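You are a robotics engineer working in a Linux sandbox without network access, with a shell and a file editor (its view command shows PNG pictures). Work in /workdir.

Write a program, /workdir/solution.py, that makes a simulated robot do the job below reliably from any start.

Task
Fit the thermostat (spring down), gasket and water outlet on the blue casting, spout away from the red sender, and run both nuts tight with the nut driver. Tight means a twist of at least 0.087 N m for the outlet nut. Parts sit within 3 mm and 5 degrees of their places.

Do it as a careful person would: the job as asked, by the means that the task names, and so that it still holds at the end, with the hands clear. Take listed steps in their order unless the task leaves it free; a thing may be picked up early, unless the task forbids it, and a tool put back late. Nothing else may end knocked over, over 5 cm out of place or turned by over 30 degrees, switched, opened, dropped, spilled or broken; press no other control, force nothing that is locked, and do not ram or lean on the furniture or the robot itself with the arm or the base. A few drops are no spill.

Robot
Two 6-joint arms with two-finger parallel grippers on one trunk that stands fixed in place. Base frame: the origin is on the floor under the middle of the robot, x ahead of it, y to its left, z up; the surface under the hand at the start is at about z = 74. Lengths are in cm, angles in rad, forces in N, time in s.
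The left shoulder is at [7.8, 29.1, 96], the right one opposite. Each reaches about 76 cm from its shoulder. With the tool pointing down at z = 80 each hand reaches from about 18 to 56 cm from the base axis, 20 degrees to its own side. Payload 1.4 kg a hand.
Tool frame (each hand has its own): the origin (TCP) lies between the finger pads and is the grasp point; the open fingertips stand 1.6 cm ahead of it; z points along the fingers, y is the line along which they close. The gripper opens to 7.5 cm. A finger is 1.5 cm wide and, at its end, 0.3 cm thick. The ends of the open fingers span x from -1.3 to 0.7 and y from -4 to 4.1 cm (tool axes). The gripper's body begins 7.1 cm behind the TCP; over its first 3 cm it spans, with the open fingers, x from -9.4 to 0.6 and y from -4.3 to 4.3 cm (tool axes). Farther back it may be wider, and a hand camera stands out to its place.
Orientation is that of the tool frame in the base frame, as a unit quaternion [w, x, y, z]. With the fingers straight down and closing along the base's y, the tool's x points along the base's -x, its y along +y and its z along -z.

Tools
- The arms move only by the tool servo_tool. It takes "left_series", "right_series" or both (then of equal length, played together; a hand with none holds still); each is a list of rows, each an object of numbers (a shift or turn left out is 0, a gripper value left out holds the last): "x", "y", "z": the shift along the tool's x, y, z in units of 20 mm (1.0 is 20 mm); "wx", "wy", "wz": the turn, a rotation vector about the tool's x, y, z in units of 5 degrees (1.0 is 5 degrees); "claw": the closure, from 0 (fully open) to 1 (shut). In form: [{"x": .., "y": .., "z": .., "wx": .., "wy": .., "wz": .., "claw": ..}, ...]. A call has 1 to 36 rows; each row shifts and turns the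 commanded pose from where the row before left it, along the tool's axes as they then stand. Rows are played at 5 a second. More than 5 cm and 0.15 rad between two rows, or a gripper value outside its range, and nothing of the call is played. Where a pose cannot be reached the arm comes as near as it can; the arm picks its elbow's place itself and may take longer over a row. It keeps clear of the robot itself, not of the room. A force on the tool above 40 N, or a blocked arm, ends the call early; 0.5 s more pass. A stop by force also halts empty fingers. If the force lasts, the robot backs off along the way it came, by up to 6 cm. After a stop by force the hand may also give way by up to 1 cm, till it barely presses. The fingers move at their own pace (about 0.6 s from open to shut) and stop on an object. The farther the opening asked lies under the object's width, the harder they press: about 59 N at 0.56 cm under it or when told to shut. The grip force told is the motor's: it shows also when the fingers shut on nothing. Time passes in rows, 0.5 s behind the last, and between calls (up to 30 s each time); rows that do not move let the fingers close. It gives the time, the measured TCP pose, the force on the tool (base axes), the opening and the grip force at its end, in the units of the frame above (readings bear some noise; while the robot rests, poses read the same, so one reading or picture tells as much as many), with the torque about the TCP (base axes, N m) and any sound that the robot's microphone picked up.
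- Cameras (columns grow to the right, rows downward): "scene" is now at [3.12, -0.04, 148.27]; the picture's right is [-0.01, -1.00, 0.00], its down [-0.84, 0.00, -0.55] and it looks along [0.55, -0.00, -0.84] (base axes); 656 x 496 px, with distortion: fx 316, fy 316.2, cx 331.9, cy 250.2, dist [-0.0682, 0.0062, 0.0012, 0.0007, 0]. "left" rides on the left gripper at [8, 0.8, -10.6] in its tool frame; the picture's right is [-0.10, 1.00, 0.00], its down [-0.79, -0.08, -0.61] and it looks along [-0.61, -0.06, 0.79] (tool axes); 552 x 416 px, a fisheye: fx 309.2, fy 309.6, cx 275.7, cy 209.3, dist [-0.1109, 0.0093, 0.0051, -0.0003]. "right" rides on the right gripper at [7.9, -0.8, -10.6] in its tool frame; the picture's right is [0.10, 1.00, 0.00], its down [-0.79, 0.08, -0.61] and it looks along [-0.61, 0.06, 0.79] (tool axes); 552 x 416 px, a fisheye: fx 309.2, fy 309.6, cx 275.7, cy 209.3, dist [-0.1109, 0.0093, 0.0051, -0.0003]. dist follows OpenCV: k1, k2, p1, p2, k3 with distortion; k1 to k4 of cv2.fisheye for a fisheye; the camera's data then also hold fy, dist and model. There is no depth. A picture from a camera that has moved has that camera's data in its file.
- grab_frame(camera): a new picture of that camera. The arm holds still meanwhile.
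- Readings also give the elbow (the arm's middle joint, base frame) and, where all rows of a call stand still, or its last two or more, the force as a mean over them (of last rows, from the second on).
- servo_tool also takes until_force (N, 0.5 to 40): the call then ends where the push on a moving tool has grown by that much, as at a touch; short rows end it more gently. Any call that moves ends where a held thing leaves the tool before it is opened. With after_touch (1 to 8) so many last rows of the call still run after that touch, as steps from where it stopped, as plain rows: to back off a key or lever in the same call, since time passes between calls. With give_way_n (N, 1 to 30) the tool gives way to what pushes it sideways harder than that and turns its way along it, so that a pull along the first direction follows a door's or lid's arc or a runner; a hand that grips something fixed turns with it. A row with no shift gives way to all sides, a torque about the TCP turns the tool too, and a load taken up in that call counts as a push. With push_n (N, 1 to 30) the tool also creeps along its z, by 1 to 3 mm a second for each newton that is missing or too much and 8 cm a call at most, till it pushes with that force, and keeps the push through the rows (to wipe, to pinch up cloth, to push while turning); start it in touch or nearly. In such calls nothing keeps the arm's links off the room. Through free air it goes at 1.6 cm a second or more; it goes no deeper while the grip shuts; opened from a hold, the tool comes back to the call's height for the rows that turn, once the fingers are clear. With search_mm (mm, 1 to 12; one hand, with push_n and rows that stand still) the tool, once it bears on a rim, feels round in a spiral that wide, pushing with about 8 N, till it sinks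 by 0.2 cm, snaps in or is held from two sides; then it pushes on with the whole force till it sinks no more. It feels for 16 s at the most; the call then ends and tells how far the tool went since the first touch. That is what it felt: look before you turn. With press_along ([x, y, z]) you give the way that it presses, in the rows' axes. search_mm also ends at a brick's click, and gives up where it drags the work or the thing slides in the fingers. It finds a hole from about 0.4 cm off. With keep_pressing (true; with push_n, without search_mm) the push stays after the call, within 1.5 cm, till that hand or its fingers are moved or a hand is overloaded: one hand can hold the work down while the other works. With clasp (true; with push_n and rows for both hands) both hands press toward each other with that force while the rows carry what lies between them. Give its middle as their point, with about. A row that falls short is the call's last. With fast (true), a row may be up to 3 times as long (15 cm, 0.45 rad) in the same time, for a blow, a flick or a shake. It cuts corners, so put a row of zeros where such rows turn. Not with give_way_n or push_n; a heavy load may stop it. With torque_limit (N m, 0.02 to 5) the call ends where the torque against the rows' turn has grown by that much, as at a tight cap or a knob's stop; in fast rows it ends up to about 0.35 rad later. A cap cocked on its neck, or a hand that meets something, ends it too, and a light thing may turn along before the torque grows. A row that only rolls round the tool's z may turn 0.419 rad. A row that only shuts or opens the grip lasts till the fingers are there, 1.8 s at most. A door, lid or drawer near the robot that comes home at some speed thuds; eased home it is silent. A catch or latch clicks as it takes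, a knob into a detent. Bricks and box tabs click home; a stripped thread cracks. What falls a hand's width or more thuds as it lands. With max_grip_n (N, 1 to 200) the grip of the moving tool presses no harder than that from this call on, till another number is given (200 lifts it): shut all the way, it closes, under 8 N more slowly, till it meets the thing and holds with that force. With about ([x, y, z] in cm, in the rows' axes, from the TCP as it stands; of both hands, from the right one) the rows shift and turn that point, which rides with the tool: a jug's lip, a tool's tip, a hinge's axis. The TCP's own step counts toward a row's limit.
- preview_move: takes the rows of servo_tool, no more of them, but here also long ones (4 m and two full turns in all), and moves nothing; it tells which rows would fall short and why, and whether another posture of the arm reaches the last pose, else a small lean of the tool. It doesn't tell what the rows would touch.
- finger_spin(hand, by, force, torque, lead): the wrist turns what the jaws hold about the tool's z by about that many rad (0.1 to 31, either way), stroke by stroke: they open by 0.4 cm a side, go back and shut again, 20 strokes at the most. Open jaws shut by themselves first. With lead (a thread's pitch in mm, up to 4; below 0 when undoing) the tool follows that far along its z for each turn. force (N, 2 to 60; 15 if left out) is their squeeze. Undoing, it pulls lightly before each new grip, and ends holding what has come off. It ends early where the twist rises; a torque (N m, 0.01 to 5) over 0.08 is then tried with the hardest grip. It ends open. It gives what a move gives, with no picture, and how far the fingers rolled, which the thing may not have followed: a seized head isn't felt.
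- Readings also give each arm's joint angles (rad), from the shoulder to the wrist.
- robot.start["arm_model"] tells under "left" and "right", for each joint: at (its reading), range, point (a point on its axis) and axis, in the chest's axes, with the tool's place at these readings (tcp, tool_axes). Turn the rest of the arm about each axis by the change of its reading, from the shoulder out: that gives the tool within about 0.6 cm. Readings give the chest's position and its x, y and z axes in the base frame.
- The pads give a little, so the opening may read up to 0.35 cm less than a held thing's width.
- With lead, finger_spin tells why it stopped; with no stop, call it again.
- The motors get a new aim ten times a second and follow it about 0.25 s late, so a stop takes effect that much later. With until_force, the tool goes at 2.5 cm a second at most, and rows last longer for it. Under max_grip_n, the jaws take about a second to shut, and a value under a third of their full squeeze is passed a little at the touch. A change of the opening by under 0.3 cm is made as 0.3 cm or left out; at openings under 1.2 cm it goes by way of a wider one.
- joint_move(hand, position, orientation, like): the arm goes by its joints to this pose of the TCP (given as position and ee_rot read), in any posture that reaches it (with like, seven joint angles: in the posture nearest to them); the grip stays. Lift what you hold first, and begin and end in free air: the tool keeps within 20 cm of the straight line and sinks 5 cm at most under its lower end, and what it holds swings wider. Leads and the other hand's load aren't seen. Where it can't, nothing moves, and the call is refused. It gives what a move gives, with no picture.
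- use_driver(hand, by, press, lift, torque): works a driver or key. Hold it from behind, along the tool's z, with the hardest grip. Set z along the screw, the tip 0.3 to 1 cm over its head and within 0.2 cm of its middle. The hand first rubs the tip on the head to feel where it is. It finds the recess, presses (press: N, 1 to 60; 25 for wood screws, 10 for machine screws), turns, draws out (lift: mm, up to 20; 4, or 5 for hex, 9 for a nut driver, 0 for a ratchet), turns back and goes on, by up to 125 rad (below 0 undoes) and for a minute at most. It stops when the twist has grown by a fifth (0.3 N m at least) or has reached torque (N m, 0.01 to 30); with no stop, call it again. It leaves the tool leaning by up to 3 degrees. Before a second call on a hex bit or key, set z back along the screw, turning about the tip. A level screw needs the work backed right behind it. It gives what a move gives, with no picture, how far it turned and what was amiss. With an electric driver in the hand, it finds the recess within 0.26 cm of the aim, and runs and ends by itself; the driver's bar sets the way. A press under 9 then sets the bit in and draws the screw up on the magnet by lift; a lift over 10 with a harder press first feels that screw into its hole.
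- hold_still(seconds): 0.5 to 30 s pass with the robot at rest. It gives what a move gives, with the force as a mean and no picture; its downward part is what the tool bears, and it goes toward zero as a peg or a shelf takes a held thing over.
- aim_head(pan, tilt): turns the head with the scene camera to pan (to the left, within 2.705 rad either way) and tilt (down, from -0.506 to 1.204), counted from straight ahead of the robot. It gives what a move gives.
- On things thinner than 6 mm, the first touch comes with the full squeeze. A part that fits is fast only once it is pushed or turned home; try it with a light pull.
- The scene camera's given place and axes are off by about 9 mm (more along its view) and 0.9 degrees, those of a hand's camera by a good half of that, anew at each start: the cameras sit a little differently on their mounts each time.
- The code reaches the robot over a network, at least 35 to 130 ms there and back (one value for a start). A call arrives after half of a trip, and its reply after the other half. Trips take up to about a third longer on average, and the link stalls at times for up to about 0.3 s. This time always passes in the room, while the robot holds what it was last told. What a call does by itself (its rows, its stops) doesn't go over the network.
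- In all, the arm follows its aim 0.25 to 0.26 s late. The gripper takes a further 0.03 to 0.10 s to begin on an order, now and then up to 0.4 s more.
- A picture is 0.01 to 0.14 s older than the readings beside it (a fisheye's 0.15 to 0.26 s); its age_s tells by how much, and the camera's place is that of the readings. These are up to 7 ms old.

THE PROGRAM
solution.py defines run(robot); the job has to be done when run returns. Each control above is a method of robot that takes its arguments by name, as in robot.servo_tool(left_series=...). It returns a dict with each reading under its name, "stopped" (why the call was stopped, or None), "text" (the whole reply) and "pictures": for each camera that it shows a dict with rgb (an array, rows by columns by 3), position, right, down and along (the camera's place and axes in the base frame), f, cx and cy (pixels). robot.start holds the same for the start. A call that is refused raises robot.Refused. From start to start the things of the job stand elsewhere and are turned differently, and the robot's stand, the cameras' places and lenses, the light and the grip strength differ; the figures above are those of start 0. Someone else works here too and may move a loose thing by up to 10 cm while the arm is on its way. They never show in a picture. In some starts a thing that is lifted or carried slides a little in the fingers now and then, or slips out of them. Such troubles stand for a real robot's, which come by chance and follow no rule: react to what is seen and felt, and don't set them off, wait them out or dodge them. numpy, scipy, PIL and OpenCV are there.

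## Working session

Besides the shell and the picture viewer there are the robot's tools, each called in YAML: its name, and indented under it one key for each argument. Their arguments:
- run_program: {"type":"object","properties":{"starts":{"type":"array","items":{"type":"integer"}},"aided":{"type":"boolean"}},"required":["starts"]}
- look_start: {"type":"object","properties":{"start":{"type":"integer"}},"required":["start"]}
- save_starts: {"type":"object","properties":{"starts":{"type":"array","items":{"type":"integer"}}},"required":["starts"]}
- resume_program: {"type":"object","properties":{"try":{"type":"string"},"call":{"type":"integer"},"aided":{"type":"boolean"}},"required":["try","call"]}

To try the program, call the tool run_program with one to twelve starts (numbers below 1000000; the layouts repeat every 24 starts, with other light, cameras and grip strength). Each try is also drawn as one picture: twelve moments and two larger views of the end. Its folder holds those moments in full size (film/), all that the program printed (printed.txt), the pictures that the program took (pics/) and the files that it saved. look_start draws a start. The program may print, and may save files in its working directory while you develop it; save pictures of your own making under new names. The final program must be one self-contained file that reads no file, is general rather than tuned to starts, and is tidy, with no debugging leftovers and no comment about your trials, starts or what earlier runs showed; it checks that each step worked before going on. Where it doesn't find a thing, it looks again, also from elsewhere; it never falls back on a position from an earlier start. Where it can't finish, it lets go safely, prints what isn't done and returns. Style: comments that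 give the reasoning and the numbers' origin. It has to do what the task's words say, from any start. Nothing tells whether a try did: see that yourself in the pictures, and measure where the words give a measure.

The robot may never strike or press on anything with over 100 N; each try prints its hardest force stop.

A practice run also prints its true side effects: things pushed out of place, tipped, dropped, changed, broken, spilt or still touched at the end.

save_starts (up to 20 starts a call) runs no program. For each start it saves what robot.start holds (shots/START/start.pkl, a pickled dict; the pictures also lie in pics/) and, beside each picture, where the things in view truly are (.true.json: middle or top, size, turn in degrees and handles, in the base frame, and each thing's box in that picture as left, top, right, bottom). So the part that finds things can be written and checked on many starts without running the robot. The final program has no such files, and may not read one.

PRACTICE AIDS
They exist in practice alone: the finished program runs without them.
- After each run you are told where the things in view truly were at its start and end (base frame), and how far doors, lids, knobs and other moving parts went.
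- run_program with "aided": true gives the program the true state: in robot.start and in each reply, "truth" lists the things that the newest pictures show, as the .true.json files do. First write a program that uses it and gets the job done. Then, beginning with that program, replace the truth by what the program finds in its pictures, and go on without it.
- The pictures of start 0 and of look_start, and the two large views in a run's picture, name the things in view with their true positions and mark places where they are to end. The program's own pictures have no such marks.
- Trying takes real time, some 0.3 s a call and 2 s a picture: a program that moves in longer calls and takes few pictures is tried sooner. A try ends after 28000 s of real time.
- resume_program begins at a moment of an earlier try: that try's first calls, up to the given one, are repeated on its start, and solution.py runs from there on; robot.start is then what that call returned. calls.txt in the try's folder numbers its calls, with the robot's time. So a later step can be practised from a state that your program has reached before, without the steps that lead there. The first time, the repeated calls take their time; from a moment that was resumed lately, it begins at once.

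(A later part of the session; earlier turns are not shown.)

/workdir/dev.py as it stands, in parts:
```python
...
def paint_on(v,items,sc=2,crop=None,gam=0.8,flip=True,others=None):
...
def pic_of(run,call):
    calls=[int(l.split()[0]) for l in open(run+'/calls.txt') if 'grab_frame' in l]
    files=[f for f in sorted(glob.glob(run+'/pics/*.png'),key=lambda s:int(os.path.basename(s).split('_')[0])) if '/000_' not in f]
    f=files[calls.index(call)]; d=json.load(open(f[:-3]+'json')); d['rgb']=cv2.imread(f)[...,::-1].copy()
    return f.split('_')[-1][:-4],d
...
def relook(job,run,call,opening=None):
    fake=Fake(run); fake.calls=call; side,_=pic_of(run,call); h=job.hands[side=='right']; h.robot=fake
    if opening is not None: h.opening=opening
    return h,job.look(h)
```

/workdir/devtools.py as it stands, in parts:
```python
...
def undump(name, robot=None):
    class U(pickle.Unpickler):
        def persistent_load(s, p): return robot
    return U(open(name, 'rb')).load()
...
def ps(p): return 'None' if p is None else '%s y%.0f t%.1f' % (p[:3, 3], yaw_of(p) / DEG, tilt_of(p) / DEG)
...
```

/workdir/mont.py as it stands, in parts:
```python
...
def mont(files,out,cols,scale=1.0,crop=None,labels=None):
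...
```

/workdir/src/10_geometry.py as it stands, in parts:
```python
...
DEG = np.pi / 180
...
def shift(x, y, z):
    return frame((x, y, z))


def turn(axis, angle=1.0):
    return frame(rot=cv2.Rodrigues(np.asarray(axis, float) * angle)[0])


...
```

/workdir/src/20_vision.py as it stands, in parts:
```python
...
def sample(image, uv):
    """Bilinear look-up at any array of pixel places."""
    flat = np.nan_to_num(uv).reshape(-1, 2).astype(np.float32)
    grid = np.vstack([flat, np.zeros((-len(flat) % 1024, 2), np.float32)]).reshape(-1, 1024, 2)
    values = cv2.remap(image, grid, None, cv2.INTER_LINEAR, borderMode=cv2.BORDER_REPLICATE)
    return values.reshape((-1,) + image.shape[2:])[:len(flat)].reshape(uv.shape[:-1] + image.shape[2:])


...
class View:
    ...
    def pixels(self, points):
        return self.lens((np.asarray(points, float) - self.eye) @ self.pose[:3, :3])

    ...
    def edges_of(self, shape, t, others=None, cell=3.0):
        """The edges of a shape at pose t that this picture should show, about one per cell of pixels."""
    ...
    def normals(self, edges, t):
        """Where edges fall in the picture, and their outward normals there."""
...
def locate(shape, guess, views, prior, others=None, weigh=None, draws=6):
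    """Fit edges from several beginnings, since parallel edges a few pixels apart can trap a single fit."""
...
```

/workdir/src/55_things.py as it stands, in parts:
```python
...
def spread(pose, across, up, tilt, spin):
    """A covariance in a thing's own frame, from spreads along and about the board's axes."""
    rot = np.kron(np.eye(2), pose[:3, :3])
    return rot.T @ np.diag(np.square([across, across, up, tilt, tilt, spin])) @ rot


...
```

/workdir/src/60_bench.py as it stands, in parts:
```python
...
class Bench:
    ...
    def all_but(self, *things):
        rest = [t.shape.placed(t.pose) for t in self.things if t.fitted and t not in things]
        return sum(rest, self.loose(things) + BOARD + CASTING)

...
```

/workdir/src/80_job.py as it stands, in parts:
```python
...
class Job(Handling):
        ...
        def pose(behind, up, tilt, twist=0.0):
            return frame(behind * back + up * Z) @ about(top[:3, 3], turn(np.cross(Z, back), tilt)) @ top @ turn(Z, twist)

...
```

```bash
cd /workdir; grep -l "left the tool" runs/*/log.txt runs/*/printed.txt 2>/dev/null | tr '\n' ' '; echo; for f in $(grep -l "left the tool" runs/0*/log.txt); do echo "## $f"; grep -v "look jump\|TEXT\|RECOVER" $f | grep -B2 -A3 "STOPPED.*left the tool" | cut -c1-150; done | head -120; ls runs/030_start4; head -c 600 runs/030_start4/calls.txt
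```

```text
runs/030_start1/log.txt runs/030_start19/log.txt runs/030_start20/log.txt runs/030_start4/log.txt runs/030_start5/log.txt runs/030_start1/printed.txt runs/030_start19/printed.txt runs/030_start20/printed.txt runs/030_start4/printed.txt runs/030_start5/printed.txt 
## runs/030_start1/log.txt
[149]  spot nut driver [ -3.57 -29.    -5.52] y-12 t0.2  true [ -3.5 -29.   -0.6] y-2 t0
[149]  plan nut driver right pen 0.0 lean 45 q [   9.   13.   48. -108.  -14.  -15.] -> [ 35.  42. -20. -62.  30.  36.] goal
[160] STOPPED stopped in row 6 (right hand): the held thing left the tool; the commanded pose is now the measured one
[165]  FIND nut driver
[167]  spot nut driver [ -3.51 -28.97  -5.5 ] y-19 t0.3  true [ -3.5 -29.   -0.6] y-18 t0
[167]  plan nut driver right pen 0.0 lean 45 q [  11.   14.   46. -105.  -20.  -22.] -> [ 35.  42. -20. -62.  30.  36.] goal
## runs/030_start19/log.txt
[153]   held [0.06 4.3  4.84] y-10 t0.3 m 0.78 0.80 dg [ 0.   -0.    0.01] F [-4.2  2.4  0. ]  true [0.  4.4 4.8] y9 t1
[155]   held [-0.11  4.49  2.55] y-10 t0.4 m 0.77 0.76 dg [-0.    0.01 -0.01] F [-1.3  0.   2.4]  true [-0.2  4.5  2.6] y9 t1
[158] STOPPED stopped in row 5 (left hand): the held thing left the tool; the commanded pose is now the measured one
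[163]  FIND nut
[165]  spot nut None  true [0.1 4.6 1.9] y-6 t0 [ -3.3 -23.5  -5.1] y65 t0
[167]  spot nut None  true [0.1 4.6 1.9] y-6 t0 [ -3.3 -23.5  -5.1] y65 t0
## runs/030_start20/log.txt
[49]  plan gasket left pen 0.0 lean 30 q [ -8.  50.  -8. -56. -29. -60.] -> [-36.  48. -17. -56. -19. -32.] goal
[51]   POOR LOOK left 0.53 521
[58] STOPPED stopped in row 5 (left hand): the held thing left the tool; the commanded pose is now the measured one
[63]  FIND gasket
[65]  spot gasket [ 6.55 22.27 -4.68] y5 t0.2  true [ 6.6 22.2 -4.6] y6 t0
[65]  plan gasket left pen 0.0 lean 30 q [ -9.  49.  -6. -60. -27. -54.] -> [-36.  48. -17. -56. -19. -32.] goal
## runs/030_start4/log.txt
[70]   held [-0.03 -0.22  4.04] y0 t0.2 m 0.50 0.48 dg [-0.01  0.02  0.  ] F [2.8 0.2 1.2]  true [ 0.  -0.3  4. ] y0 t1
[72]   held [-0.05 -0.21  2.36] y0 t0.1 m 0.74 0.74 dg [-0.    0.01  0.  ] F [ 1.  -1.   1.5]  true [ 0.  -0.3  2.3] y0 t1
[75] STOPPED stopped in row 8 (left hand): the held thing left the tool; the commanded pose is now the measured one
[80]  FIND gasket
[83]  spot gasket None  true [0.1 0.  0.1] y0 t0
[86]  spot gasket None  true [0.1 0.  0.1] y0 t0
## runs/030_start5/log.txt
[48]  spot gasket [ 6.51 22.04 -4.61] y-0 t0.4  true [ 6.5 22.  -4.6] y0 t0
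[48]  plan gasket left pen 0.0 lean 15 q [ -1.  50. -12. -46. -15. -68.] -> [-31.  44. -14. -44. -10. -38.] goal
[57] STOPPED stopped in row 6 (left hand): the held thing left the tool; the commanded pose is now the measured one
[62]  FIND gasket
[64]  spot gasket [ 6.19 23.36 -4.98] y11 t2.8  true [ 5.9 23.3 -4.6] y11 t0
[64]  plan gasket left pen 0.0 lean 17 q [ -0.  48.  -6. -55. -14. -57.] -> [-31.  44. -14. -44. -10. -38.] goal
--
[88]  spot outlet [13.98  2.3  -5.56] y-96 t0.1  true [13.9  0.9 -1.8] y-95 t0
[88]  plan outlet left pen 0.0 lean 45 q [-14.  61. -26. -75. -29. -32.] -> [-39.  45. -12. -46.  43.  75.] goal
[97] STOPPED stopped in row 7 (left hand): the held thing left the tool; the commanded pose is now the measured one
[102]  FIND outlet
[104]  spot outlet [14.6   1.62 -5.52] y-81 t0.2  true [14.9  0.3 -1.8] y-80 t0
[104]  plan outlet left pen 0.0 lean 45 q [-15.  62. -26. -77. -25. -27.] -> [-38.  40.  -2. -60.  40.  61.] goal
calls.txt
ck_0.pkl
ck_1.pkl
film
film.png
log.txt
o_020_spot_thermostat.png
o_030_held_thermostat.png
o_032_held_thermostat.png
o_034_held_thermostat.png
o_038_held_thermostat.png
o_043_held_thermostat.png
o_045_held_thermostat.png
o_047_held_thermostat.png
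o_052_held_thermostat.png
o_056_check_thermostat.png
o_058_spot_gasket.png
o_068_held_gasket.png
o_070_held_gasket.png
o_072_held_gasket.png
pics
printed.txt
solution.py
1 2.4 s servo_tool
2 7.0 s servo_tool
3 8.1 s aim_head
4 8.2 s grab_frame
5 12.3 s servo_tool
6 12.4 s grab_frame
7 16.2 s servo_tool
8 16.3 s grab_frame
9 18.8 s servo_tool
10 19.0 s grab_frame
11 23.6 s servo_tool
12 28.7 s servo_tool
13 28.7 s grab_frame
14 32.6 s servo_tool
15 32.6 s grab_frame
16 35.1 s servo_tool
17 35.1 s grab_frame
18 48.2 s servo_tool
19 53.5 s servo_tool
20 53.5 s grab_frame
21 55.8 s servo_tool
22 55.9 s grab_frame
23 57.6 s servo_tool
24 58.5 s servo_tool
25 59.5 s servo_tool
26 60.5 s servo_tool
27 61.4 s servo_tool
28 63.8 s servo_tool
29 66.2 s servo_tool
30 66.
```

```bash
cd /workdir; ls runs | sed 's/_start/ /' | awk '{a[$1]=a[$1]" "$2} END{for(k in a) print k":"a[k]}' | sort; grep -h "STOPPED" runs/*/log.txt runs/*/printed.txt | sed 's/^\[[0-9]*\] //; s/row [0-9]*/row N/' | cut -c1-100 | sort | uniq -c; grep -l "not in the hand" runs/*/log.txt runs/*/printed.txt; cat runs/030_start5/printed.txt | cut -c1-200
```

```text
002: 1
004: 2
005: 13 2
006: 2
007: 2
008: 2
009: 2
010: 2
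011: 2
012: 2
013: 2
014: 2
015: 2
016: 2
017: 2
018: 2
019: 2
020: 2
021: 2
022: 2
023: 0 1 10 11 2 3 4 5 6 7 8 9
024: 13 2
025: 2
026: 2
027: 2
028: 2
029: 2
030: 0 1 17 18 19 20 21 23 3 4 5 9
      5 STOPPED stopped in row N (left hand): the held thing left the tool; the commanded pose is now the me
      1 STOPPED stopped in row N (right hand): the held thing left the tool; the commanded pose is now the m
Trying again, since the left arm was stopped: stopped in row 6 (left hand): the held thing left the tool; the commanded pose is now the measured one.
Trying again, since the left arm was stopped: stopped in row 7 (left hand): the held thing left the tool; the commanded pose is now the measured one.
Trying again, since a nut can't be made out on its stud.
Trying again, since a nut can't be made out on its stud.
DONE
```

```bash
cd /workdir; cat dev.py; cat mont.py; ls runs/030_start1/ | grep "o_3[23]"; sed -n '/== 6/,$p' runs/030_start1/log.txt | cut -c1-170 | head -30
```

```text
import glob,pickle,sys,time,json,os
for f in sorted(glob.glob('/workdir/src/[0-8]*.py')): exec(compile(open(f).read(),f,'exec'))
from mont import mont
np.set_printoptions(precision=3,suppress=True,linewidth=170)
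def rd(r,h):
    q=r[h+'_ee_rot']; return frame(r[h+'_position'],Rotation.from_quat([q[1],q[2],q[3],q[0]]).as_matrix())
def paint_on(v,items,sc=2,crop=None,gam=0.8,flip=True,others=None):
    im=(255*(v.rgb[...,::-1]/255.)**gam).astype(np.uint8)
    im=cv2.resize(im,None,fx=sc,fy=sc,interpolation=cv2.INTER_CUBIC)
    for shape,t in items:
        e=v.edges_of(shape,t,others)
        if not len(e): continue
        uv,n=v.normals(e,t); o,s=v.steps(uv,n,e[:,16],2); ok=(s*np.exp(-.5*(o/.7)**2)).max(1)>0.3
        for u,k in zip(uv,ok): cv2.circle(im,tuple(int(a) for a in ((u+.5)*sc-.5)*8),int(8*max(.6,sc/4)),(0,255,0) if k else (0,0,255),-1,cv2.LINE_AA,3)
    if crop is not None:
        c,r=crop; c=(np.array(c)*sc).astype(int); r=int(r*sc); im=cv2.copyMakeBorder(im,r,r,r,r,0); c=np.clip(c,0,np.array(im.shape[1::-1])-2*r); im=im[c[1]:c[1]+2*r,c[0]:c[0]+2*r]
    return im[::-1,::-1].copy() if flip and v.fisheye else im
exec(compile(open('/workdir/devtools.py').read(),'devtools','exec'))
def true_poses(truth,origin):
    out=[]
    for t in truth:
        c=np.array(t['centre'])-origin; yaw=(t['yaw']+90)*DEG; n=t['name']
        if 'wax' in n: out.append(('thermostat',frame(c+[0,0,.7]),t['tilt']))
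        elif n=='water outlet': out.append(('outlet',frame(c-[0,0,3.7])@turn(Z,yaw)@shift(-1.15,0,0),t['tilt']))
        elif n=='outlet nut': out.append(('nut',frame(c)@turn(Z,yaw),t['tilt']))
        elif 'gasket' in n: out.append(('gasket',frame(c-[0,0,.1])@turn(Z,yaw),t['tilt']))
        elif 'driver' in n: out.append(('nut driver',frame(c-[0,0,4.9])@turn(Z,yaw),t['tilt']))
    return out
def surveys(pat='runs/023_*'):
    for d in sorted(glob.glob(pat),key=lambda s:int(s.split('start')[1])):
        if os.path.exists(d+'/survey.pkl'):
            b,vs,tr,o=undump(d+'/survey.pkl')
            for v in vs: v.rgb=v.rgb.astype(np.float32)
            th={}
            for t in tr:
                for k in t: th[k['name'],tuple(k['centre'])]=k
            yield d.split('start')[1],b,vs,true_poses(th.values(),o)
def pic_of(run,call):
    calls=[int(l.split()[0]) for l in open(run+'/calls.txt') if 'grab_frame' in l]
    files=[f for f in sorted(glob.glob(run+'/pics/*.png'),key=lambda s:int(os.path.basename(s).split('_')[0])) if '/000_' not in f]
    f=files[calls.index(call)]; d=json.load(open(f[:-3]+'json')); d['rgb']=cv2.imread(f)[...,::-1].copy()
    return f.split('_')[-1][:-4],d
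class Fake:
    calls=0
    def __init__(s,run): s.run=run
    def grab_frame(s,camera):
        side,d=pic_of(s.run,s.calls); assert side==camera; return {'pictures':{side:d}}
def relook(job,run,call,opening=None):
    fake=Fake(run); fake.calls=call; side,_=pic_of(run,call); h=job.hands[side=='right']; h.robot=fake
    if opening is not None: h.opening=opening
    return h,job.look(h)
import cv2,numpy as np,sys
def mont(files,out,cols,scale=1.0,crop=None,labels=None):
    ims=[]
    for i,f in enumerate(files):
        im=cv2.imread(f) if isinstance(f,str) else f
        if crop: im=im[crop[1]:crop[3],crop[0]:crop[2]]
        im=cv2.resize(im,None,fx=scale,fy=scale,interpolation=cv2.INTER_CUBIC if scale>1 else cv2.INTER_AREA)
        l=labels[i] if labels else (f.split('/')[-1][:-4] if isinstance(f,str) else str(i))
        cv2.putText(im,str(l),(3,14),cv2.FONT_HERSHEY_SIMPLEX,0.5,(0,0,0),3);cv2.putText(im,str(l),(3,14),cv2.FONT_HERSHEY_SIMPLEX,0.5,(255,255,255),1)
        ims.append(im)
    H=max(i.shape[0] for i in ims);W=max(i.shape[1] for i in ims)
    rows=(len(ims)+cols-1)//cols
    M=np.zeros((rows*H,cols*W,3),np.uint8)
    for i,im in enumerate(ims): M[i//cols*H:i//cols*H+im.shape[0],i%cols*W:i%cols*W+im.shape[1]]=im
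    cv2.imwrite(out,M)
if __name__=='__main__':
    mont(sys.argv[4:],sys.argv[1],int(sys.argv[2]),float(sys.argv[3]))
o_320_held_nutdriver.png
o_321_see_nut.png
o_323_see_nut.png
o_325_held_nutdriver.png
o_327_held_nutdriver.png
o_329_held_nutdriver.png
o_332_held_nutdriver.png
== 6 tightening the right nut call 321 t=811 real 1378
[323]  see_nut [ 0.   -4.6   1.91] y19 t0.0  true [ 0.  -4.6  1.9] y-38 t0
[325]   held [ 0.03 -5.    3.02] y19 t8.8 m 0.45 0.49 dg [-0.   -0.05 -0.02] F [-0.4 -1.6 -0.3]  true [-0.1 -4.9  6. ] y76 t22
[327]   held [-0.5  -4.86  1.16] y20 t1.6 m 0.44 0.66 dg [-0.78 -0.02 -1.84] F [ 3.2  2.1 -2.5]  true [-0.2 -4.6  6.1] y76 t23
[329]   held [-0.05 -4.45  3.18] y19 t9.5 m 0.67 0.74 dg [0.08 0.06 0.01] F [ 2.5  2.7 -4.7]  true [-0.6 -4.6  8.1] y72 t33
[332]   held [-0.25 -4.78  1.25] y4 t0.5 m 0.70 0.76 dg [ 0.01  0.07 -0.02] F [-0.2  0.1  1.6]  true [ 0.  -4.7  6.2] y60 t23
[332]  hook_in True
[335] TEXT heard: thud
[335]  drive 2 [-0.01  0.04] open 0.0 1.335 2.67
[335]  RECOVER the nut driver is not between the fingers
[339]  plan nut driver right pen 0.0 lean 35 q [ 30.  32.  -5. -63.  17.  26.] -> [ 29.  34. -11. -56.  23.  36.] goal
[341]  spot nut driver None  true [-17.8  -3.3  -5.6] y40 t90
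[341]  FIND nut driver
[343]  spot nut driver [-21.12   0.31  -5.41] y-135 t90.6  true [-17.8  -3.3  -5.6] y40 t90
[343]  RECOVER the nut driver can't be reached as it lies
[345]  RECOVER the nut driver can't be reached as it lies
Traceback (most recent call last):
  File "solution.py", line 1874, in dev_run
    job.attempt(step)
    ~~~~~~~~~~~^^^^^^
  File "solution.py", line 1729, in attempt
    return step(*args)
  File "solution.py", line 1741, in <lambda>
    ('tightening the right nut', lambda: self.tighten(self.nuts[1])),
                                         ~~~~~~~~~~~~^^^^^^^^^^^^^^
  File "solution.py", line 1678, in tighten
    hand, start = self.take_driver(nut)
                  ~~~~~~~~~~~~~~~~^^^^^
  File "solution.py", line 1599, in take_driver
    return self.take(driver, self.arcs(self.stud(nut)), np.array(extra))
```

```bash
cd /workdir; sed -n '/== 5/,/== 6/p' runs/030_start1/log.txt | cut -c1-170 | tail -32; python mont.py v/m.png 3 0.8 runs/030_start1/o_32[0579]_held* runs/030_start1/o_332_held* runs/030_start1/o_224_held*
```

```text
[190]   look jump right [ 0.05 -0.2  -0.26] 0.82
[190]  see_nut [0.  4.6 1.9] y18 t0.0  true [0.  4.6 1.9] y77 t0
[192]   look jump right [-0.26  0.13  0.04] 0.81
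[192]   held [-0.04  5.19  3.48] y78 t9.4 m 0.72 0.74 dg [0.   0.01 0.  ] F [-6.1 -2.8 -0.4]  true [-0.2  4.4  8.3] y93 t9
[194]   held [0.09 4.8  3.21] y78 t9.0 m 0.72 0.73 dg [-0.  0.  0.] F [2.2 1.8 0. ]  true [-0.1  4.   8.1] y93 t9
[198]   held [0.43 5.02 2.32] y63 t1.5 m 0.77 0.77 dg [-0.05  0.01 -0.  ] F [ 0.3 -0.2  7.5]  true [0.3 4.9 7.2] y78 t2
[200]  lifted [0.74 5.14 4.73] y63 t1.6 F [ 1.5  1.6 -2.9]
[200]  hook_in False
[201]   look jump right [-0.21 -0.02 -0.29] 0.82
[201]  see_nut [0.   4.6  1.86] y5 t0.0  true [0.  4.6 1.9] y65 t0
[203]   held [-0.09  4.1   2.9 ] y65 t8.3 m 0.72 0.72 dg [-0.03 -0.    0.  ] F [ 5.4  5.2 -1.8]  true [-0.4  3.5  7.8] y80 t9
[207]   look jump right [ 0.05 -0.07  0.25] 0.80
[207]   held [0.14 4.64 2.29] y50 t0.5 m 0.80 0.80 dg [-0.04  0.03 -0.  ] F [-2.1 -2.3 11.6]  true [0.1 4.6 7.2] y65 t0
[209]  lifted [0.23 4.65 4.56] y50 t0.6 F [-0.4  0.  -4.4]
[209]  hook_in False
[210]   look jump right [-0.04 -0.17 -0.31] 0.81
[210]  see_nut [0.  4.6 1.9] y-14 t0.0  true [0.  4.6 1.9] y44 t0
[212]   held [-0.09  4.51  3.03] y47 t8.6 m 0.76 0.76 dg [-0.02  0.01  0.01] F [ 5.3  4.6 -2. ]  true [-0.7  4.   7.9] y60 t9
[216]   held [0.06 4.62 2.18] y32 t0.4 m 0.79 0.78 dg [-0.04  0.   -0.02] F [-1.5 -1.1 10.6]  true [0.  4.6 7.1] y45 t1
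[218]  lifted [0.19 4.7  4.7 ] y32 t0.6 F [ 4.9  4.5 -0.8]
[218]  hook_in False
[218]  RECOVER the socket does not go over the nut
[222]  see_nut [0.   4.6  1.85] y30 t0.0  true [0.  4.6 1.9] y29 t0
[224]   held [0.16 4.42 2.97] y31 t9.0 m 0.71 0.71 dg [-0.01 -0.   -0.01] F [ 2.9  2.9 -0.5]  true [-0.6  4.1  7.8] y44 t9
[226]   held [0.06 4.6  3.03] y31 t9.0 m 0.74 0.74 dg [-0.    0.01  0.  ] F [-0.8 -1.7 -2.5]  true [-0.6  4.2  7.9] y44 t9
[230]   held [0.05 4.64 1.5 ] y15 t0.5 m 0.75 0.81 dg [-0.05  0.01 -0.01] F [4.1 4.2 4. ]  true [0.  4.7 6.4] y29 t0
[230]  hook_in True
[315]  drive 73 [0.09 0.02 0.07 0.06 0.02 0.08 0.05 0.09 0.08 0.11 0.12 0.38] open 2.71 2.71 3.1
[319]  lifted [-0.02  4.7   3.72] y11 t0.5 F [ 1.3 -0.1 -2.3]
[320]   held [0.02 4.67 3.65] y13 t0.6 m 0.85 0.88 dg [0.09 0.02 0.04] F [ 1.3 -0.1 -2.3]  true [0.  4.7 8.5] y72 t1
[321]  see_nut [0.   4.6  1.34] y15 t0.0  true [0.  4.6 1.3] y76 t0
== 6 tightening the right nut call 321 t=811 real 1378
```

View /workdir/v/m.png

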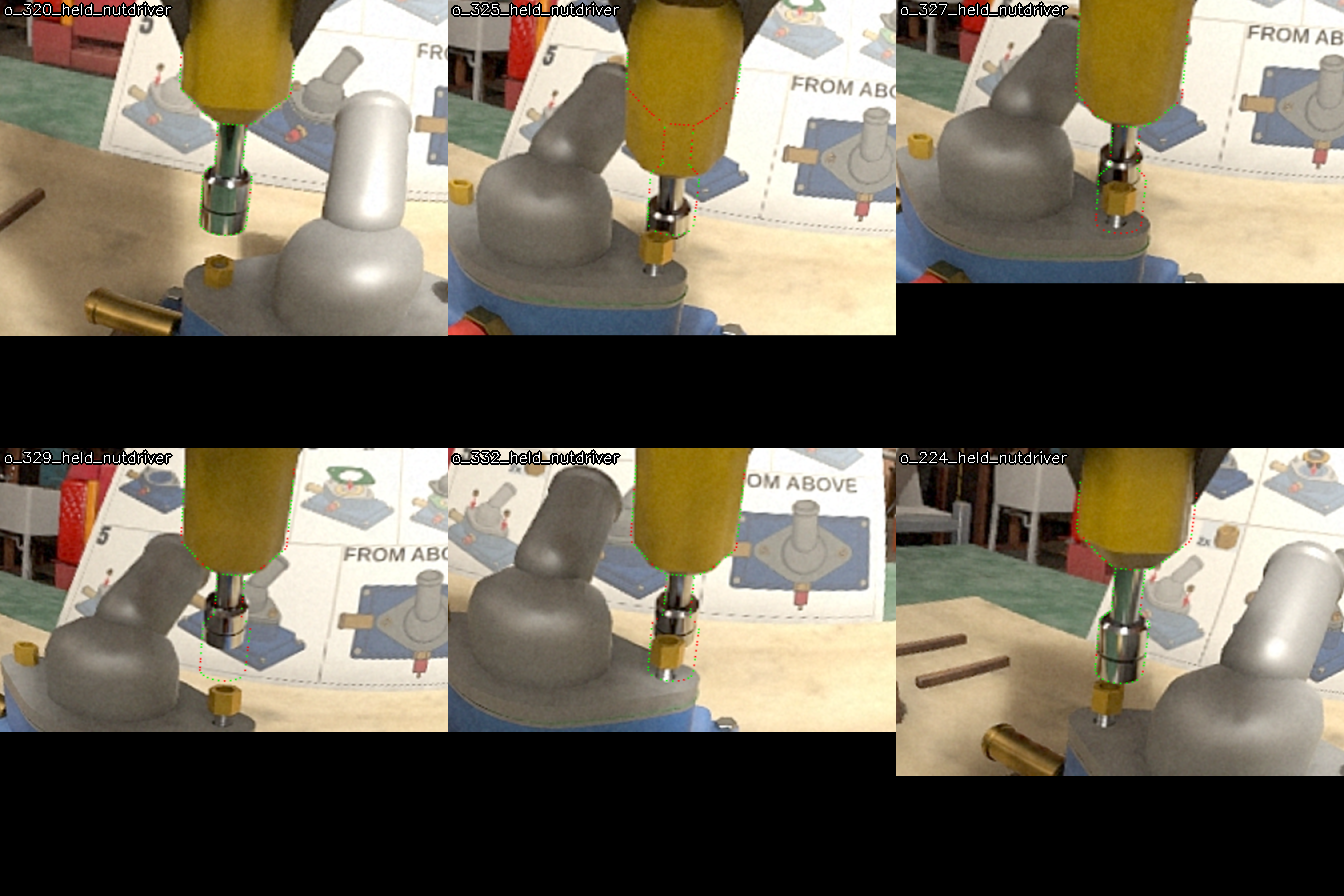

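```bash
cd /workdir; cat > t28.py <<'E'
from dev import *
ims=[];ls=[]
for run,call in (('030_start0',170),('030_start0',178),('030_start0',277),('030_start0',61),('030_start19',89),('030_start20',119)):
    s,d=pic_of('runs/'+run,call); ims.append(np.ascontiguousarray(d['rgb'][::-1,::-1,::-1])); ls.append(f'{run} {call}')
mont(ims,'v/m.png',3,1.0,labels=ls)
E
python t28.py; grep -B6 -A6 "RECOVER" runs/030_start5/log.txt | sed -n '/nut/p' | cut -c1-150 | head -20; sed -n '/== 2/,$p' runs/030_start20/log.txt | cut -c1-160 | head -24
```

```text
[205]  RECOVER a nut can't be made out on its stud
[209]  see_nut [0.   4.6  1.87] y11 t0.0  true [-0.1  4.6  1.9] y-171 t0
== 6 tightening the right nut call 305 t=738 real 1365
[307]  see_nut [ 0.   -4.6   1.91] y60 t0.0  true [ 0.  -4.6  1.9] y59 t0
[316]  RECOVER a nut can't be made out on its stud
[320]  see_nut [ 0.   -4.6   1.92] y52 t0.0  true [ 0.  -4.6  1.9] y50 t0
== 2 the outlet call 90 t=169 real 270
[90]  plan outlet right pen 0.0 lean 1 q [  7.  63. -36. -31.   2. -63.] -> [ 37.  56. -36. -23.   3. 104.] goal
[93]  spot outlet [  5.38 -17.08  -5.43] y163 t0.7  true [  4.1 -16.7  -1.8] y163 t0
[93]  plan outlet right pen 0.0 lean 1 q [  7.  62. -35. -31.   3. -62.] -> [ 37.  56. -36. -24.   3. 105.] goal
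[103]   held [  5.51 -17.04  -0.95] y161 t0.4 m 0.71 0.71 dg [ 0.1  -0.04  0.04] F [-3.6  0.2 -2.8]  true [  4.3 -16.6   2.7] y161 t0
[103]  pick outlet True 5.12
[106]   look jump right [-0.18 -0.14 -0.15] 0.66
[106]   held [-0.21 -0.16  3.69] y-1 t1.1 m 0.73 0.74 dg [0.04 0.01 0.05] F [ 2.5  1.  -0.2]  true [ 1.1 -0.2  7.3] y0 t1
[108]   held [-0.18 -0.14  2.17] y-0 t0.5 m 0.74 0.74 dg [-0.   -0.    0.01] F [-1.1 -1.6 -0.7]  true [1.1 0.  5.6] y0 t0
[110]   held [-0.17  0.01  2.11] y-0 t0.4 m 0.74 0.74 dg [ 0.01 -0.    0.01] F [-0.5 -0.5  0.8]  true [1.1 0.2 5.5] y0 t0
[114]  rubbed 0.25 5 [ 0.13 -0.09  0.34] y-0 t0.5
[115]   held [ 0.05 -0.19  0.43] y-0 t0.3 m 0.68 0.68 dg [-0.03  0.01  0.01] F [2.  1.1 8.2]  true [1.3 0.  3.9] y0 t1
[119]  check outlet [ 0.02 -0.13  0.49] y0 t0.0 m 0.64  true [1.3 0.  3.9] y0 t0
[119]  RECOVER the outlet is not in its place
Traceback (most recent call last):
  File "solution.py", line 1729, in attempt
    return step(*args)
  File "solution.py", line 1562, in fit_outlet
    self.check(hand, self.outlet, goal, 0.25, 0.25, 3)
    ~~~~~~~~~~^^^^^^^^^^^^^^^^^^^^^^^^^^^^^^^^^^^^^^^^
  File "solution.py", line 1849, in check
    try: c(s, h, t, goal, *a)
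         ~^^^^^^^^^^^^^^^^^^^
  File "solution.py", line 1531, in check
```

View /workdir/v/m.png

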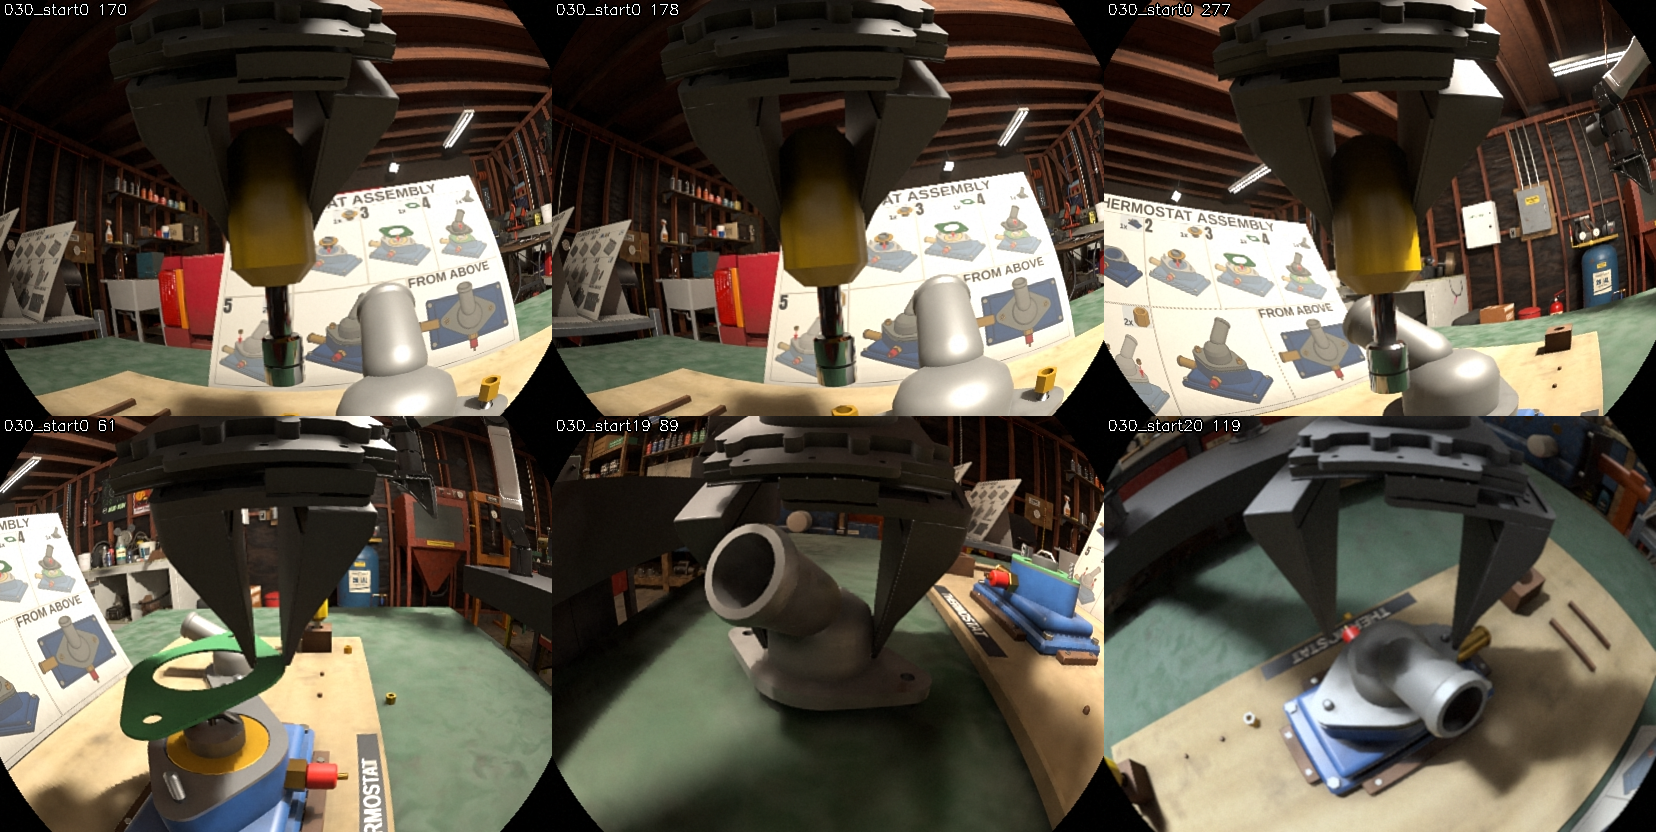

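```bash
cd /workdir; sed -n '/== 5/,/== 6/p' runs/030_start1/log.txt | cut -c1-170 | head -22; echo; sed -n '/== 5/,/== 7/p' runs/030_start3/log.txt | cut -c1-170 | grep -v "look jump" | head -70
```

```text
== 5 tightening the left nut call 147 t=302 real 546
[147]  plan nut driver right pen 0.0 lean 44 q [   5.   12.   49. -110.   -2.   -3.] -> [ 35.  42. -20. -62.  31.  35.] goal
[149]   look jump right [0.13 0.26 0.02] 0.91
[149]  spot nut driver [ -3.57 -29.    -5.52] y-12 t0.2  true [ -3.5 -29.   -0.6] y-2 t0
[149]  plan nut driver right pen 0.0 lean 45 q [   9.   13.   48. -108.  -14.  -15.] -> [ 35.  42. -20. -62.  30.  36.] goal
[160] STOPPED stopped in row 6 (right hand): the held thing left the tool; the commanded pose is now the measured one
[160] TEXT stopped in row 6 (right hand): the held thing left the tool; the commanded pose is now the measured one
[161]  RECOVER the right arm was stopped: stopped in row 6 (right hand): the held thing left the tool; the commanded pose is now the measured one
[165]  FIND nut driver
[167]  spot nut driver [ -3.51 -28.97  -5.5 ] y-19 t0.3  true [ -3.5 -29.   -0.6] y-18 t0
[167]  plan nut driver right pen 0.0 lean 45 q [  11.   14.   46. -105.  -20.  -22.] -> [ 35.  42. -20. -62.  30.  36.] goal
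[169]  spot nut driver [ -3.45 -28.92  -5.49] y-28 t0.3  true [ -3.5 -29.   -0.6] y-18 t0
[169]  plan nut driver right pen 0.0 lean 45 q [ 13.  16.  42. -99. -27. -32.] -> [ 35.  42. -20. -62.  31.  35.] goal
[176]  lifted [ -3.29 -28.81  -1.05] y-36 t0.4 F [ 4.7  0.8 -1.8]
[177]   held [ -3.43 -28.76  -1.1 ] y-37 t0.5 m 0.79 0.80 dg [-0.15 -0.07 -0.02] F [ 4.7  0.8 -1.8]  true [ -3.4 -28.8   3.8] y-20 t0
[177]  pick nut driver True 2.97
[179]   look jump right [-0.24 -0.06 -0.09] 0.82
[179]  see_nut [0.   4.6  1.89] y31 t0.0  true [0.  4.6 1.9] y90 t0
[181]   held [0.14 4.41 2.89] y32 t8.8 m 0.67 0.69 dg [-0.02  0.02 -0.  ] F [ 5.   3.9 -1.3]  true [-0.6  4.   7.7] y47 t10
[183]   held [0.02 4.63 3.13] y32 t9.1 m 0.73 0.69 dg [-0.01  0.01 -0.  ] F [ 4.1  3.8 -2.3]  true [-0.7  4.2  8. ] y47 t10
[187]   look jump right [-0.11  0.16  0.21] 0.78
[187]   held [0.05 4.62 2.18] y17 t1.0 m 0.72 0.70 dg [-0. -0. -0.] F [-4.4 -1.9  9.7]  true [-0.1  4.7  7.1] y33 t2

== 5 tightening the left nut call 193 t=368 real 681
[193]  plan nut driver right pen 0.0 lean 50 q [   5.   16.   50. -116.   -4.   -5.] -> [ 34.  43. -18. -64.  32.  32.] goal
[196]  spot nut driver [ -3.53 -28.97  -5.52] y-5 t0.4  true [ -3.5 -29.   -0.6] y0 t0
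[196]  plan nut driver right pen 0.0 lean 50 q [   8.   15.   50. -115.  -12.  -11.] -> [ 34.  43. -19. -64.  32.  31.] goal
[207]  lifted [ -3.3  -28.99  -0.97] y-10 t0.2 F [ 2.3  0.4 -3.5]
[208]   held [ -3.49 -29.    -1.04] y-10 t0.6 m 0.81 0.82 dg [-0.11 -0.05  0.06] F [ 2.3  0.4 -3.5]  true [ -3.5 -29.    3.9] y-2 t0
[208]  pick nut driver True 2.81
[210]  see_nut [0.   4.6  1.87] y28 t0.0  true [0.  4.6 1.9] y-99 t0
[212]   held [0.03 4.39 3.11] y28 t9.0 m 0.57 0.56 dg [-0.02  0.01 -0.01] F [ 0.7 -1.2 -0.1]  true [-0.7  4.1  7.9] y35 t10
[214]   held [0.03 4.52 3.16] y28 t9.1 m 0.56 0.56 dg [-0. -0.  0.] F [-1.6 -2.1 -1. ]  true [-0.7  4.2  8. ] y35 t10
[218]   held [0.63 4.93 2.37] y13 t2.1 m 0.64 0.63 dg [0.02 0.01 0.  ] F [-4.  -3.6  7. ]  true [0.4 4.9 7.2] y20 t3
[220]  lifted [0.8  4.98 4.93] y13 t2.6 F [ 0.7 -0.9 -4.5]
[220]  hook_in False
[221]  see_nut [0.   4.6  1.87] y61 t0.0  true [0.  4.6 1.9] y-117 t0
[223]   held [0.15 5.07 3.48] y61 t9.5 m 0.78 0.81 dg [ 0.   -0.01 -0.01] F [-3.2 -1.3 -1. ]  true [-0.2  4.4  8.3] y67 t10
[225]   held [0.12 4.83 3.21] y61 t9.2 m 0.76 0.77 dg [-0.02 -0.01  0.  ] F [3.  2.1 0.1]  true [-0.3  4.2  8.1] y67 t10
[229]   held [0.96 4.9  2.36] y46 t2.2 m 0.77 0.77 dg [-0.01 -0.01 -0.  ] F [2.3 1.8 6.2]  true [0.8 4.9 7.2] y52 t3
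[231]  lifted [1.22 4.92 4.83] y46 t2.8 F [ 6.4  4.4 -0.9]
[231]  hook_in False
[232]  see_nut [0.   4.6  1.83] y53 t0.0  true [0.  4.6 1.9] y-126 t0
[234]   held [-0.2   4.48  2.82] y53 t8.7 m 0.77 0.78 dg [ 0.   -0.02  0.  ] F [ 5.2  4.1 -2.2]  true [-0.7  4.   7.7] y58 t9
[236]   held [-0.04  4.31  2.93] y53 t9.0 m 0.76 0.77 dg [ 0.01  0.   -0.  ] F [ 3.5  2.9 -0.3]  true [-0.6  3.8  7.8] y58 t9
[240]   held [0.08 4.55 1.5 ] y38 t0.4 m 0.81 0.82 dg [ 0.01 -0.02  0.  ] F [ 0.1 -0.4  5.4]  true [0.  4.6 6.4] y42 t1
[240]  hook_in True
[324]  drive 72 [0.09 0.06 0.08 0.04 0.09 0.07 0.08 0.04 0.09 0.07 0.21 0.56] open 2.74 2.77 2.81
[328]  lifted [0.31 4.8  4.05] y42 t0.8 F [ 3.7  4.6 -1.7]
[329]   held [0.22 4.81 3.92] y43 t0.6 m 0.85 0.85 dg [ 0.02 -0.08  0.01] F [ 3.7  4.6 -1.7]  true [0.1 4.9 8.8] y49 t1
[330]  see_nut [0.   4.6  1.32] y-3 t0.0  true [0.  4.6 1.3] y-126 t0
== 6 tightening the right nut call 330 t=792 real 1410
[332]  see_nut [ 0.   -4.6   1.82] y-18 t0.0  true [ 0.  -4.6  1.9] y-80 t0
[334]   held [ 0.12 -4.97  2.88] y42 t8.5 m 0.72 0.73 dg [-0.02  0.01 -0.  ] F [ 4.4  2.2 -1.3]  true [-0.4 -5.4  7.7] y49 t9
[336]   held [ 0.06 -4.68  3.02] y42 t9.0 m 0.70 0.69 dg [ 0.02 -0.01 -0.  ] F [ 3.7  3.  -2.8]  true [-0.5 -5.1  7.9] y49 t9
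[340]   held [ 1.13 -4.22  2.35] y28 t2.4 m 0.71 0.72 dg [-0.03  0.01  0.  ] F [-2.4 -1.2  8.3]  true [ 0.9 -4.3  7.3] y35 t3
[342]  lifted [ 1.36 -4.09  5.07] y27 t3.0 F [ 2.7  2.2 -2. ]
[342]  hook_in False
[343]  see_nut [ 0.   -4.6   1.84] y27 t0.0  true [ 0.  -4.6  1.9] y-89 t0
[345]   held [ 0.24 -4.43  3.01] y27 t8.7 m 0.76 0.76 dg [ 0.01  0.01 -0.  ] F [4.1 2.6 0.1]  true [-0.4 -4.8  7.9] y35 t9
[349]   held [ 1.09 -4.28  2.35] y12 t2.4 m 0.81 0.81 dg [ 0.02 -0.    0.  ] F [0.2 0.3 7.6]  true [ 0.9 -4.3  7.3] y18 t3
[351]  lifted [ 1.59 -4.2   5.02] y12 t3.2 F [ 4.4  3.7 -1.2]
[351]  hook_in False
[352]  see_nut [ 0.   -4.6   1.83] y18 t0.0  true [ 0.  -4.6  1.9] y-103 t0
[354]   held [ 0.13 -4.65  3.42] y78 t9.2 m 0.75 0.78 dg [-0.04 -0.01 -0.  ] F [-7.3 -1.3 -0.4]  true [ 0.  -5.3  8.3] y84 t9
[358]   held [ 0.83 -4.15  2.3 ] y64 t2.1 m 0.76 0.76 dg [-0.04  0.03 -0.01] F [-5.4 -4.8  7.1]  true [ 0.8 -4.3  7.2] y68 t2
[360]  lifted [ 1.09 -4.32  4.61] y63 t2.3 F [ 0.6  1.3 -4.4]
[360]  hook_in False
[361]  see_nut [ 0.   -4.6   1.81] y3 t0.0  true [ 0.  -4.6  1.9] y-117 t0
[363]   held [ 0.37 -4.78  2.82] y63 t8.4 m 0.79 0.79 dg [-0.03  0.01  0.  ] F [ 5.7  2.2 -2.1]  true [ 0.1 -5.3  7.7] y67 t8
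[367]   held [ 1.2  -4.44  1.87] y48 t2.5 m 0.75 0.75 dg [-0.01 -0.02  0.01] F [1.6 1.3 1.4]  true [ 1.1 -4.4  6.8] y53 t3
[369]  lifted [ 1.57 -4.39  4.34] y48 t3.0 F [ 0.8  0.9 -4. ]
[369]  hook_in False
[369]  RECOVER the socket does not go over the nut
[373]  see_nut [ 0.   -4.6   1.81] y54 t0.0  true [ 0.  -4.6  1.9] y-123 t0
[375]   held [ 0.15 -4.71  2.85] y54 t8.7 m 0.78 0.77 dg [-0.01  0.01 -0.  ] F [ 5.6  2.4 -1.7]  true [-0.2 -5.2  7.7] y58 t9
[377]   held [ 0.04 -4.64  3.  ] y54 t8.8 m 0.76 0.76 dg [-0.    0.   -0.01] F [ 5.7  1.8 -1.8]  true [-0.3 -5.1  7.9] y58 t9
[381]   held [ 1.06 -4.    2.33] y39 t2.9 m 0.78 0.78 dg [ 0.03  0.   -0.  ] F [ 1.1 -1.   7.1]  true [ 0.9 -4.   7.2] y44 t3
[383]  lifted [ 1.4  -3.77  4.8 ] y39 t3.4 F [ 3.7  1.4 -2.2]
[383]  hook_in False
[384]  see_nut [ 0.  -4.6  1.8] y39 t0.0  true [ 0.  -4.6  1.9] y-140 t0
[386]   held [-0.06 -4.2   2.91] y39 t8.9 m 0.69 0.71 dg [-0.01  0.01  0.  ] F [ 4.5  3.7 -2.3]  true [-0.6 -4.6  7.8] y42 t9
[388]   held [ 0.07 -4.38  2.93] y39 t8.9 m 0.71 0.73 dg [-0.02 -0.01  0.01] F [ 0.1 -1.2 -2. ]  true [-0.5 -4.8  7.8] y42 t9
[392]   held [ 1.17 -4.7   1.92] y23 t2.1 m 0.70 0.69 dg [-0.01 -0.01 -0.  ] F [2.7 1.6 1.8]  true [ 1.1 -4.7  6.7] y27 t2
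[394]  lifted [ 1.53 -4.46  4.52] y23 t2.8 F [ 4.8  2.6 -2. ]
[394]  hook_in False
[395]  see_nut [ 0.   -4.6   1.83] y30 t0.0  true [ 0.  -4.6  1.9] y-153 t0
[397]   held [-0.18 -4.37  2.95] y30 t8.7 m 0.68 0.68 dg [ 0.02  0.02 -0.  ] F [ 4.2  3.8 -1.8]  true [-0.8 -4.7  7.8] y33 t9
[399]   held [-0.27 -4.66  2.83] y29 t8.5 m 0.76 0.71 dg [-0.01 -0.    0.  ] F [ 3.4  3.9 -2.1]  true [-0.9 -5.   7.7] y33 t9
[403]   held [-0.02 -4.67  1.53] y15 t0.6 m 0.83 0.83 dg [-0.05  0.04  0.  ] F [-3.7 -3.   9.4]  true [ 0.  -4.6  6.4] y18 t0
[403]  hook_in True
[486]  drive 71 [0.02 0.09 0.1  0.09 0.06 0.04 0.11 0.09 0.12 0.09 0.24 0.4 ] open 2.74 2.81 2.85
[490]  lifted [ 0.2  -4.58  3.91] y12 t0.5 F [ 1.4  0.2 -3.4]
```

```bash
cd /workdir; cat > t28.py <<'E'
from dev import *
ims=[]
for run,ck,call,op,name,guess in (('030_start0',1,61,1.21,'gasket',shift(0,0,4)),('030_start1',1,59,1.25,'gasket',shift(0,0,4)),('030_start4',1,70,1.23,'gasket',shift(0,-.2,4)),('030_start19',2,89,5.05,'outlet',shift(-20,-10,-5.9)@turn(Z,-111*DEG)),('030_start19',2,87,5.05,'outlet',shift(-20.1,-10.4,-4)@turn(Z,-111*DEG)),('030_start20',2,119,6.1,'outlet',shift(0,0,.15))):
    job,_,o=undump(f'runs/{run}/ck_{ck}.pkl'); t=getattr(job,name); t.pose=None
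    h,v=relook(job,'runs/'+run,call,op)
    if not v.fit or True: h,v=relook(job,'runs/'+run,call,op)
    f=locate(t.shape,guess,[v],spread(guess,.3,.3,.03,.03),job.all_but(t),draws=12)
    e=v.edges_of(t.shape,f.pose,job.all_but(t)); uv,n=v.normals(e,f.pose); c=sample(v.rgb,uv-2*n)[e[:,16]==t.paint]
    print(run,call,v.fit and round(v.fit.share,2),ps(f.pose),'share %.2f merit %.2f n %d'%(f.share,f.merit,f.count),'sd',np.sqrt(np.diag(f.cov))[:3],'rgb',np.median(c,0),v.balance)
    ims.append(paint_on(v,[(t.shape,f.pose)],2,(v.pixels(f.pose[:3,3]+Z),130),.6,others=job.all_but(t)))
mont(ims,'v/m.png',3,1.0)
E
python t28.py
```

```text
030_start0 61 0.66 [ 0.04 -0.1   3.99] y-0 t1.1 share 0.42 merit 0.00 n 220 sd [0.03 0.05 0.03] rgb [41.39 61.   33.09] [1.38 0.81 0.89]
030_start1 59 0.69 [0.11 0.34 3.97] y1 t0.4 share 0.43 merit 0.00 n 235 sd [0.02 0.03 0.03] rgb [55.25 75.32 37.81] [1.11 0.89 1.03]
030_start4 70 0.68 [-0.05 -0.21  4.06] y0 t0.2 share 0.71 merit 0.71 n 236 sd [0.02 0.04 0.02] rgb [55.02 69.3  35.69] [1.03 1.01 1.03]
030_start19 89 0.7 [-20.07 -10.35  -5.86] y-111 t0.9 share 0.53 merit 0.39 n 347 sd [0.01 0.01 0.01] rgb [59.93 51.34 40.68] [0.89 1.14 1.09]
030_start19 87 0.71 [-20.14 -10.44  -3.97] y-111 t0.4 share 0.64 merit 0.51 n 346 sd [0.01 0.01 0.01] rgb [73.36 62.71 49.8 ] [0.88 1.13 1.09]Traceback (most recent call last):
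  File "/workdir/t28.py", line 6, in <module>
    if not v.fit or True: h,v=relook(job,'runs/'+run,call,op)
                              ~~~~~~^^^^^^^^^^^^^^^^^^^^^^^^^
  File "/workdir/dev.py", line 51, in relook
    return h,job.look(h)
             ~~~~~~~~^^^
  File "/workdir/src/60_bench.py", line 85, in look
    raise Failed('the board is not where it was')
dev.Failed: the board is not where it was
```

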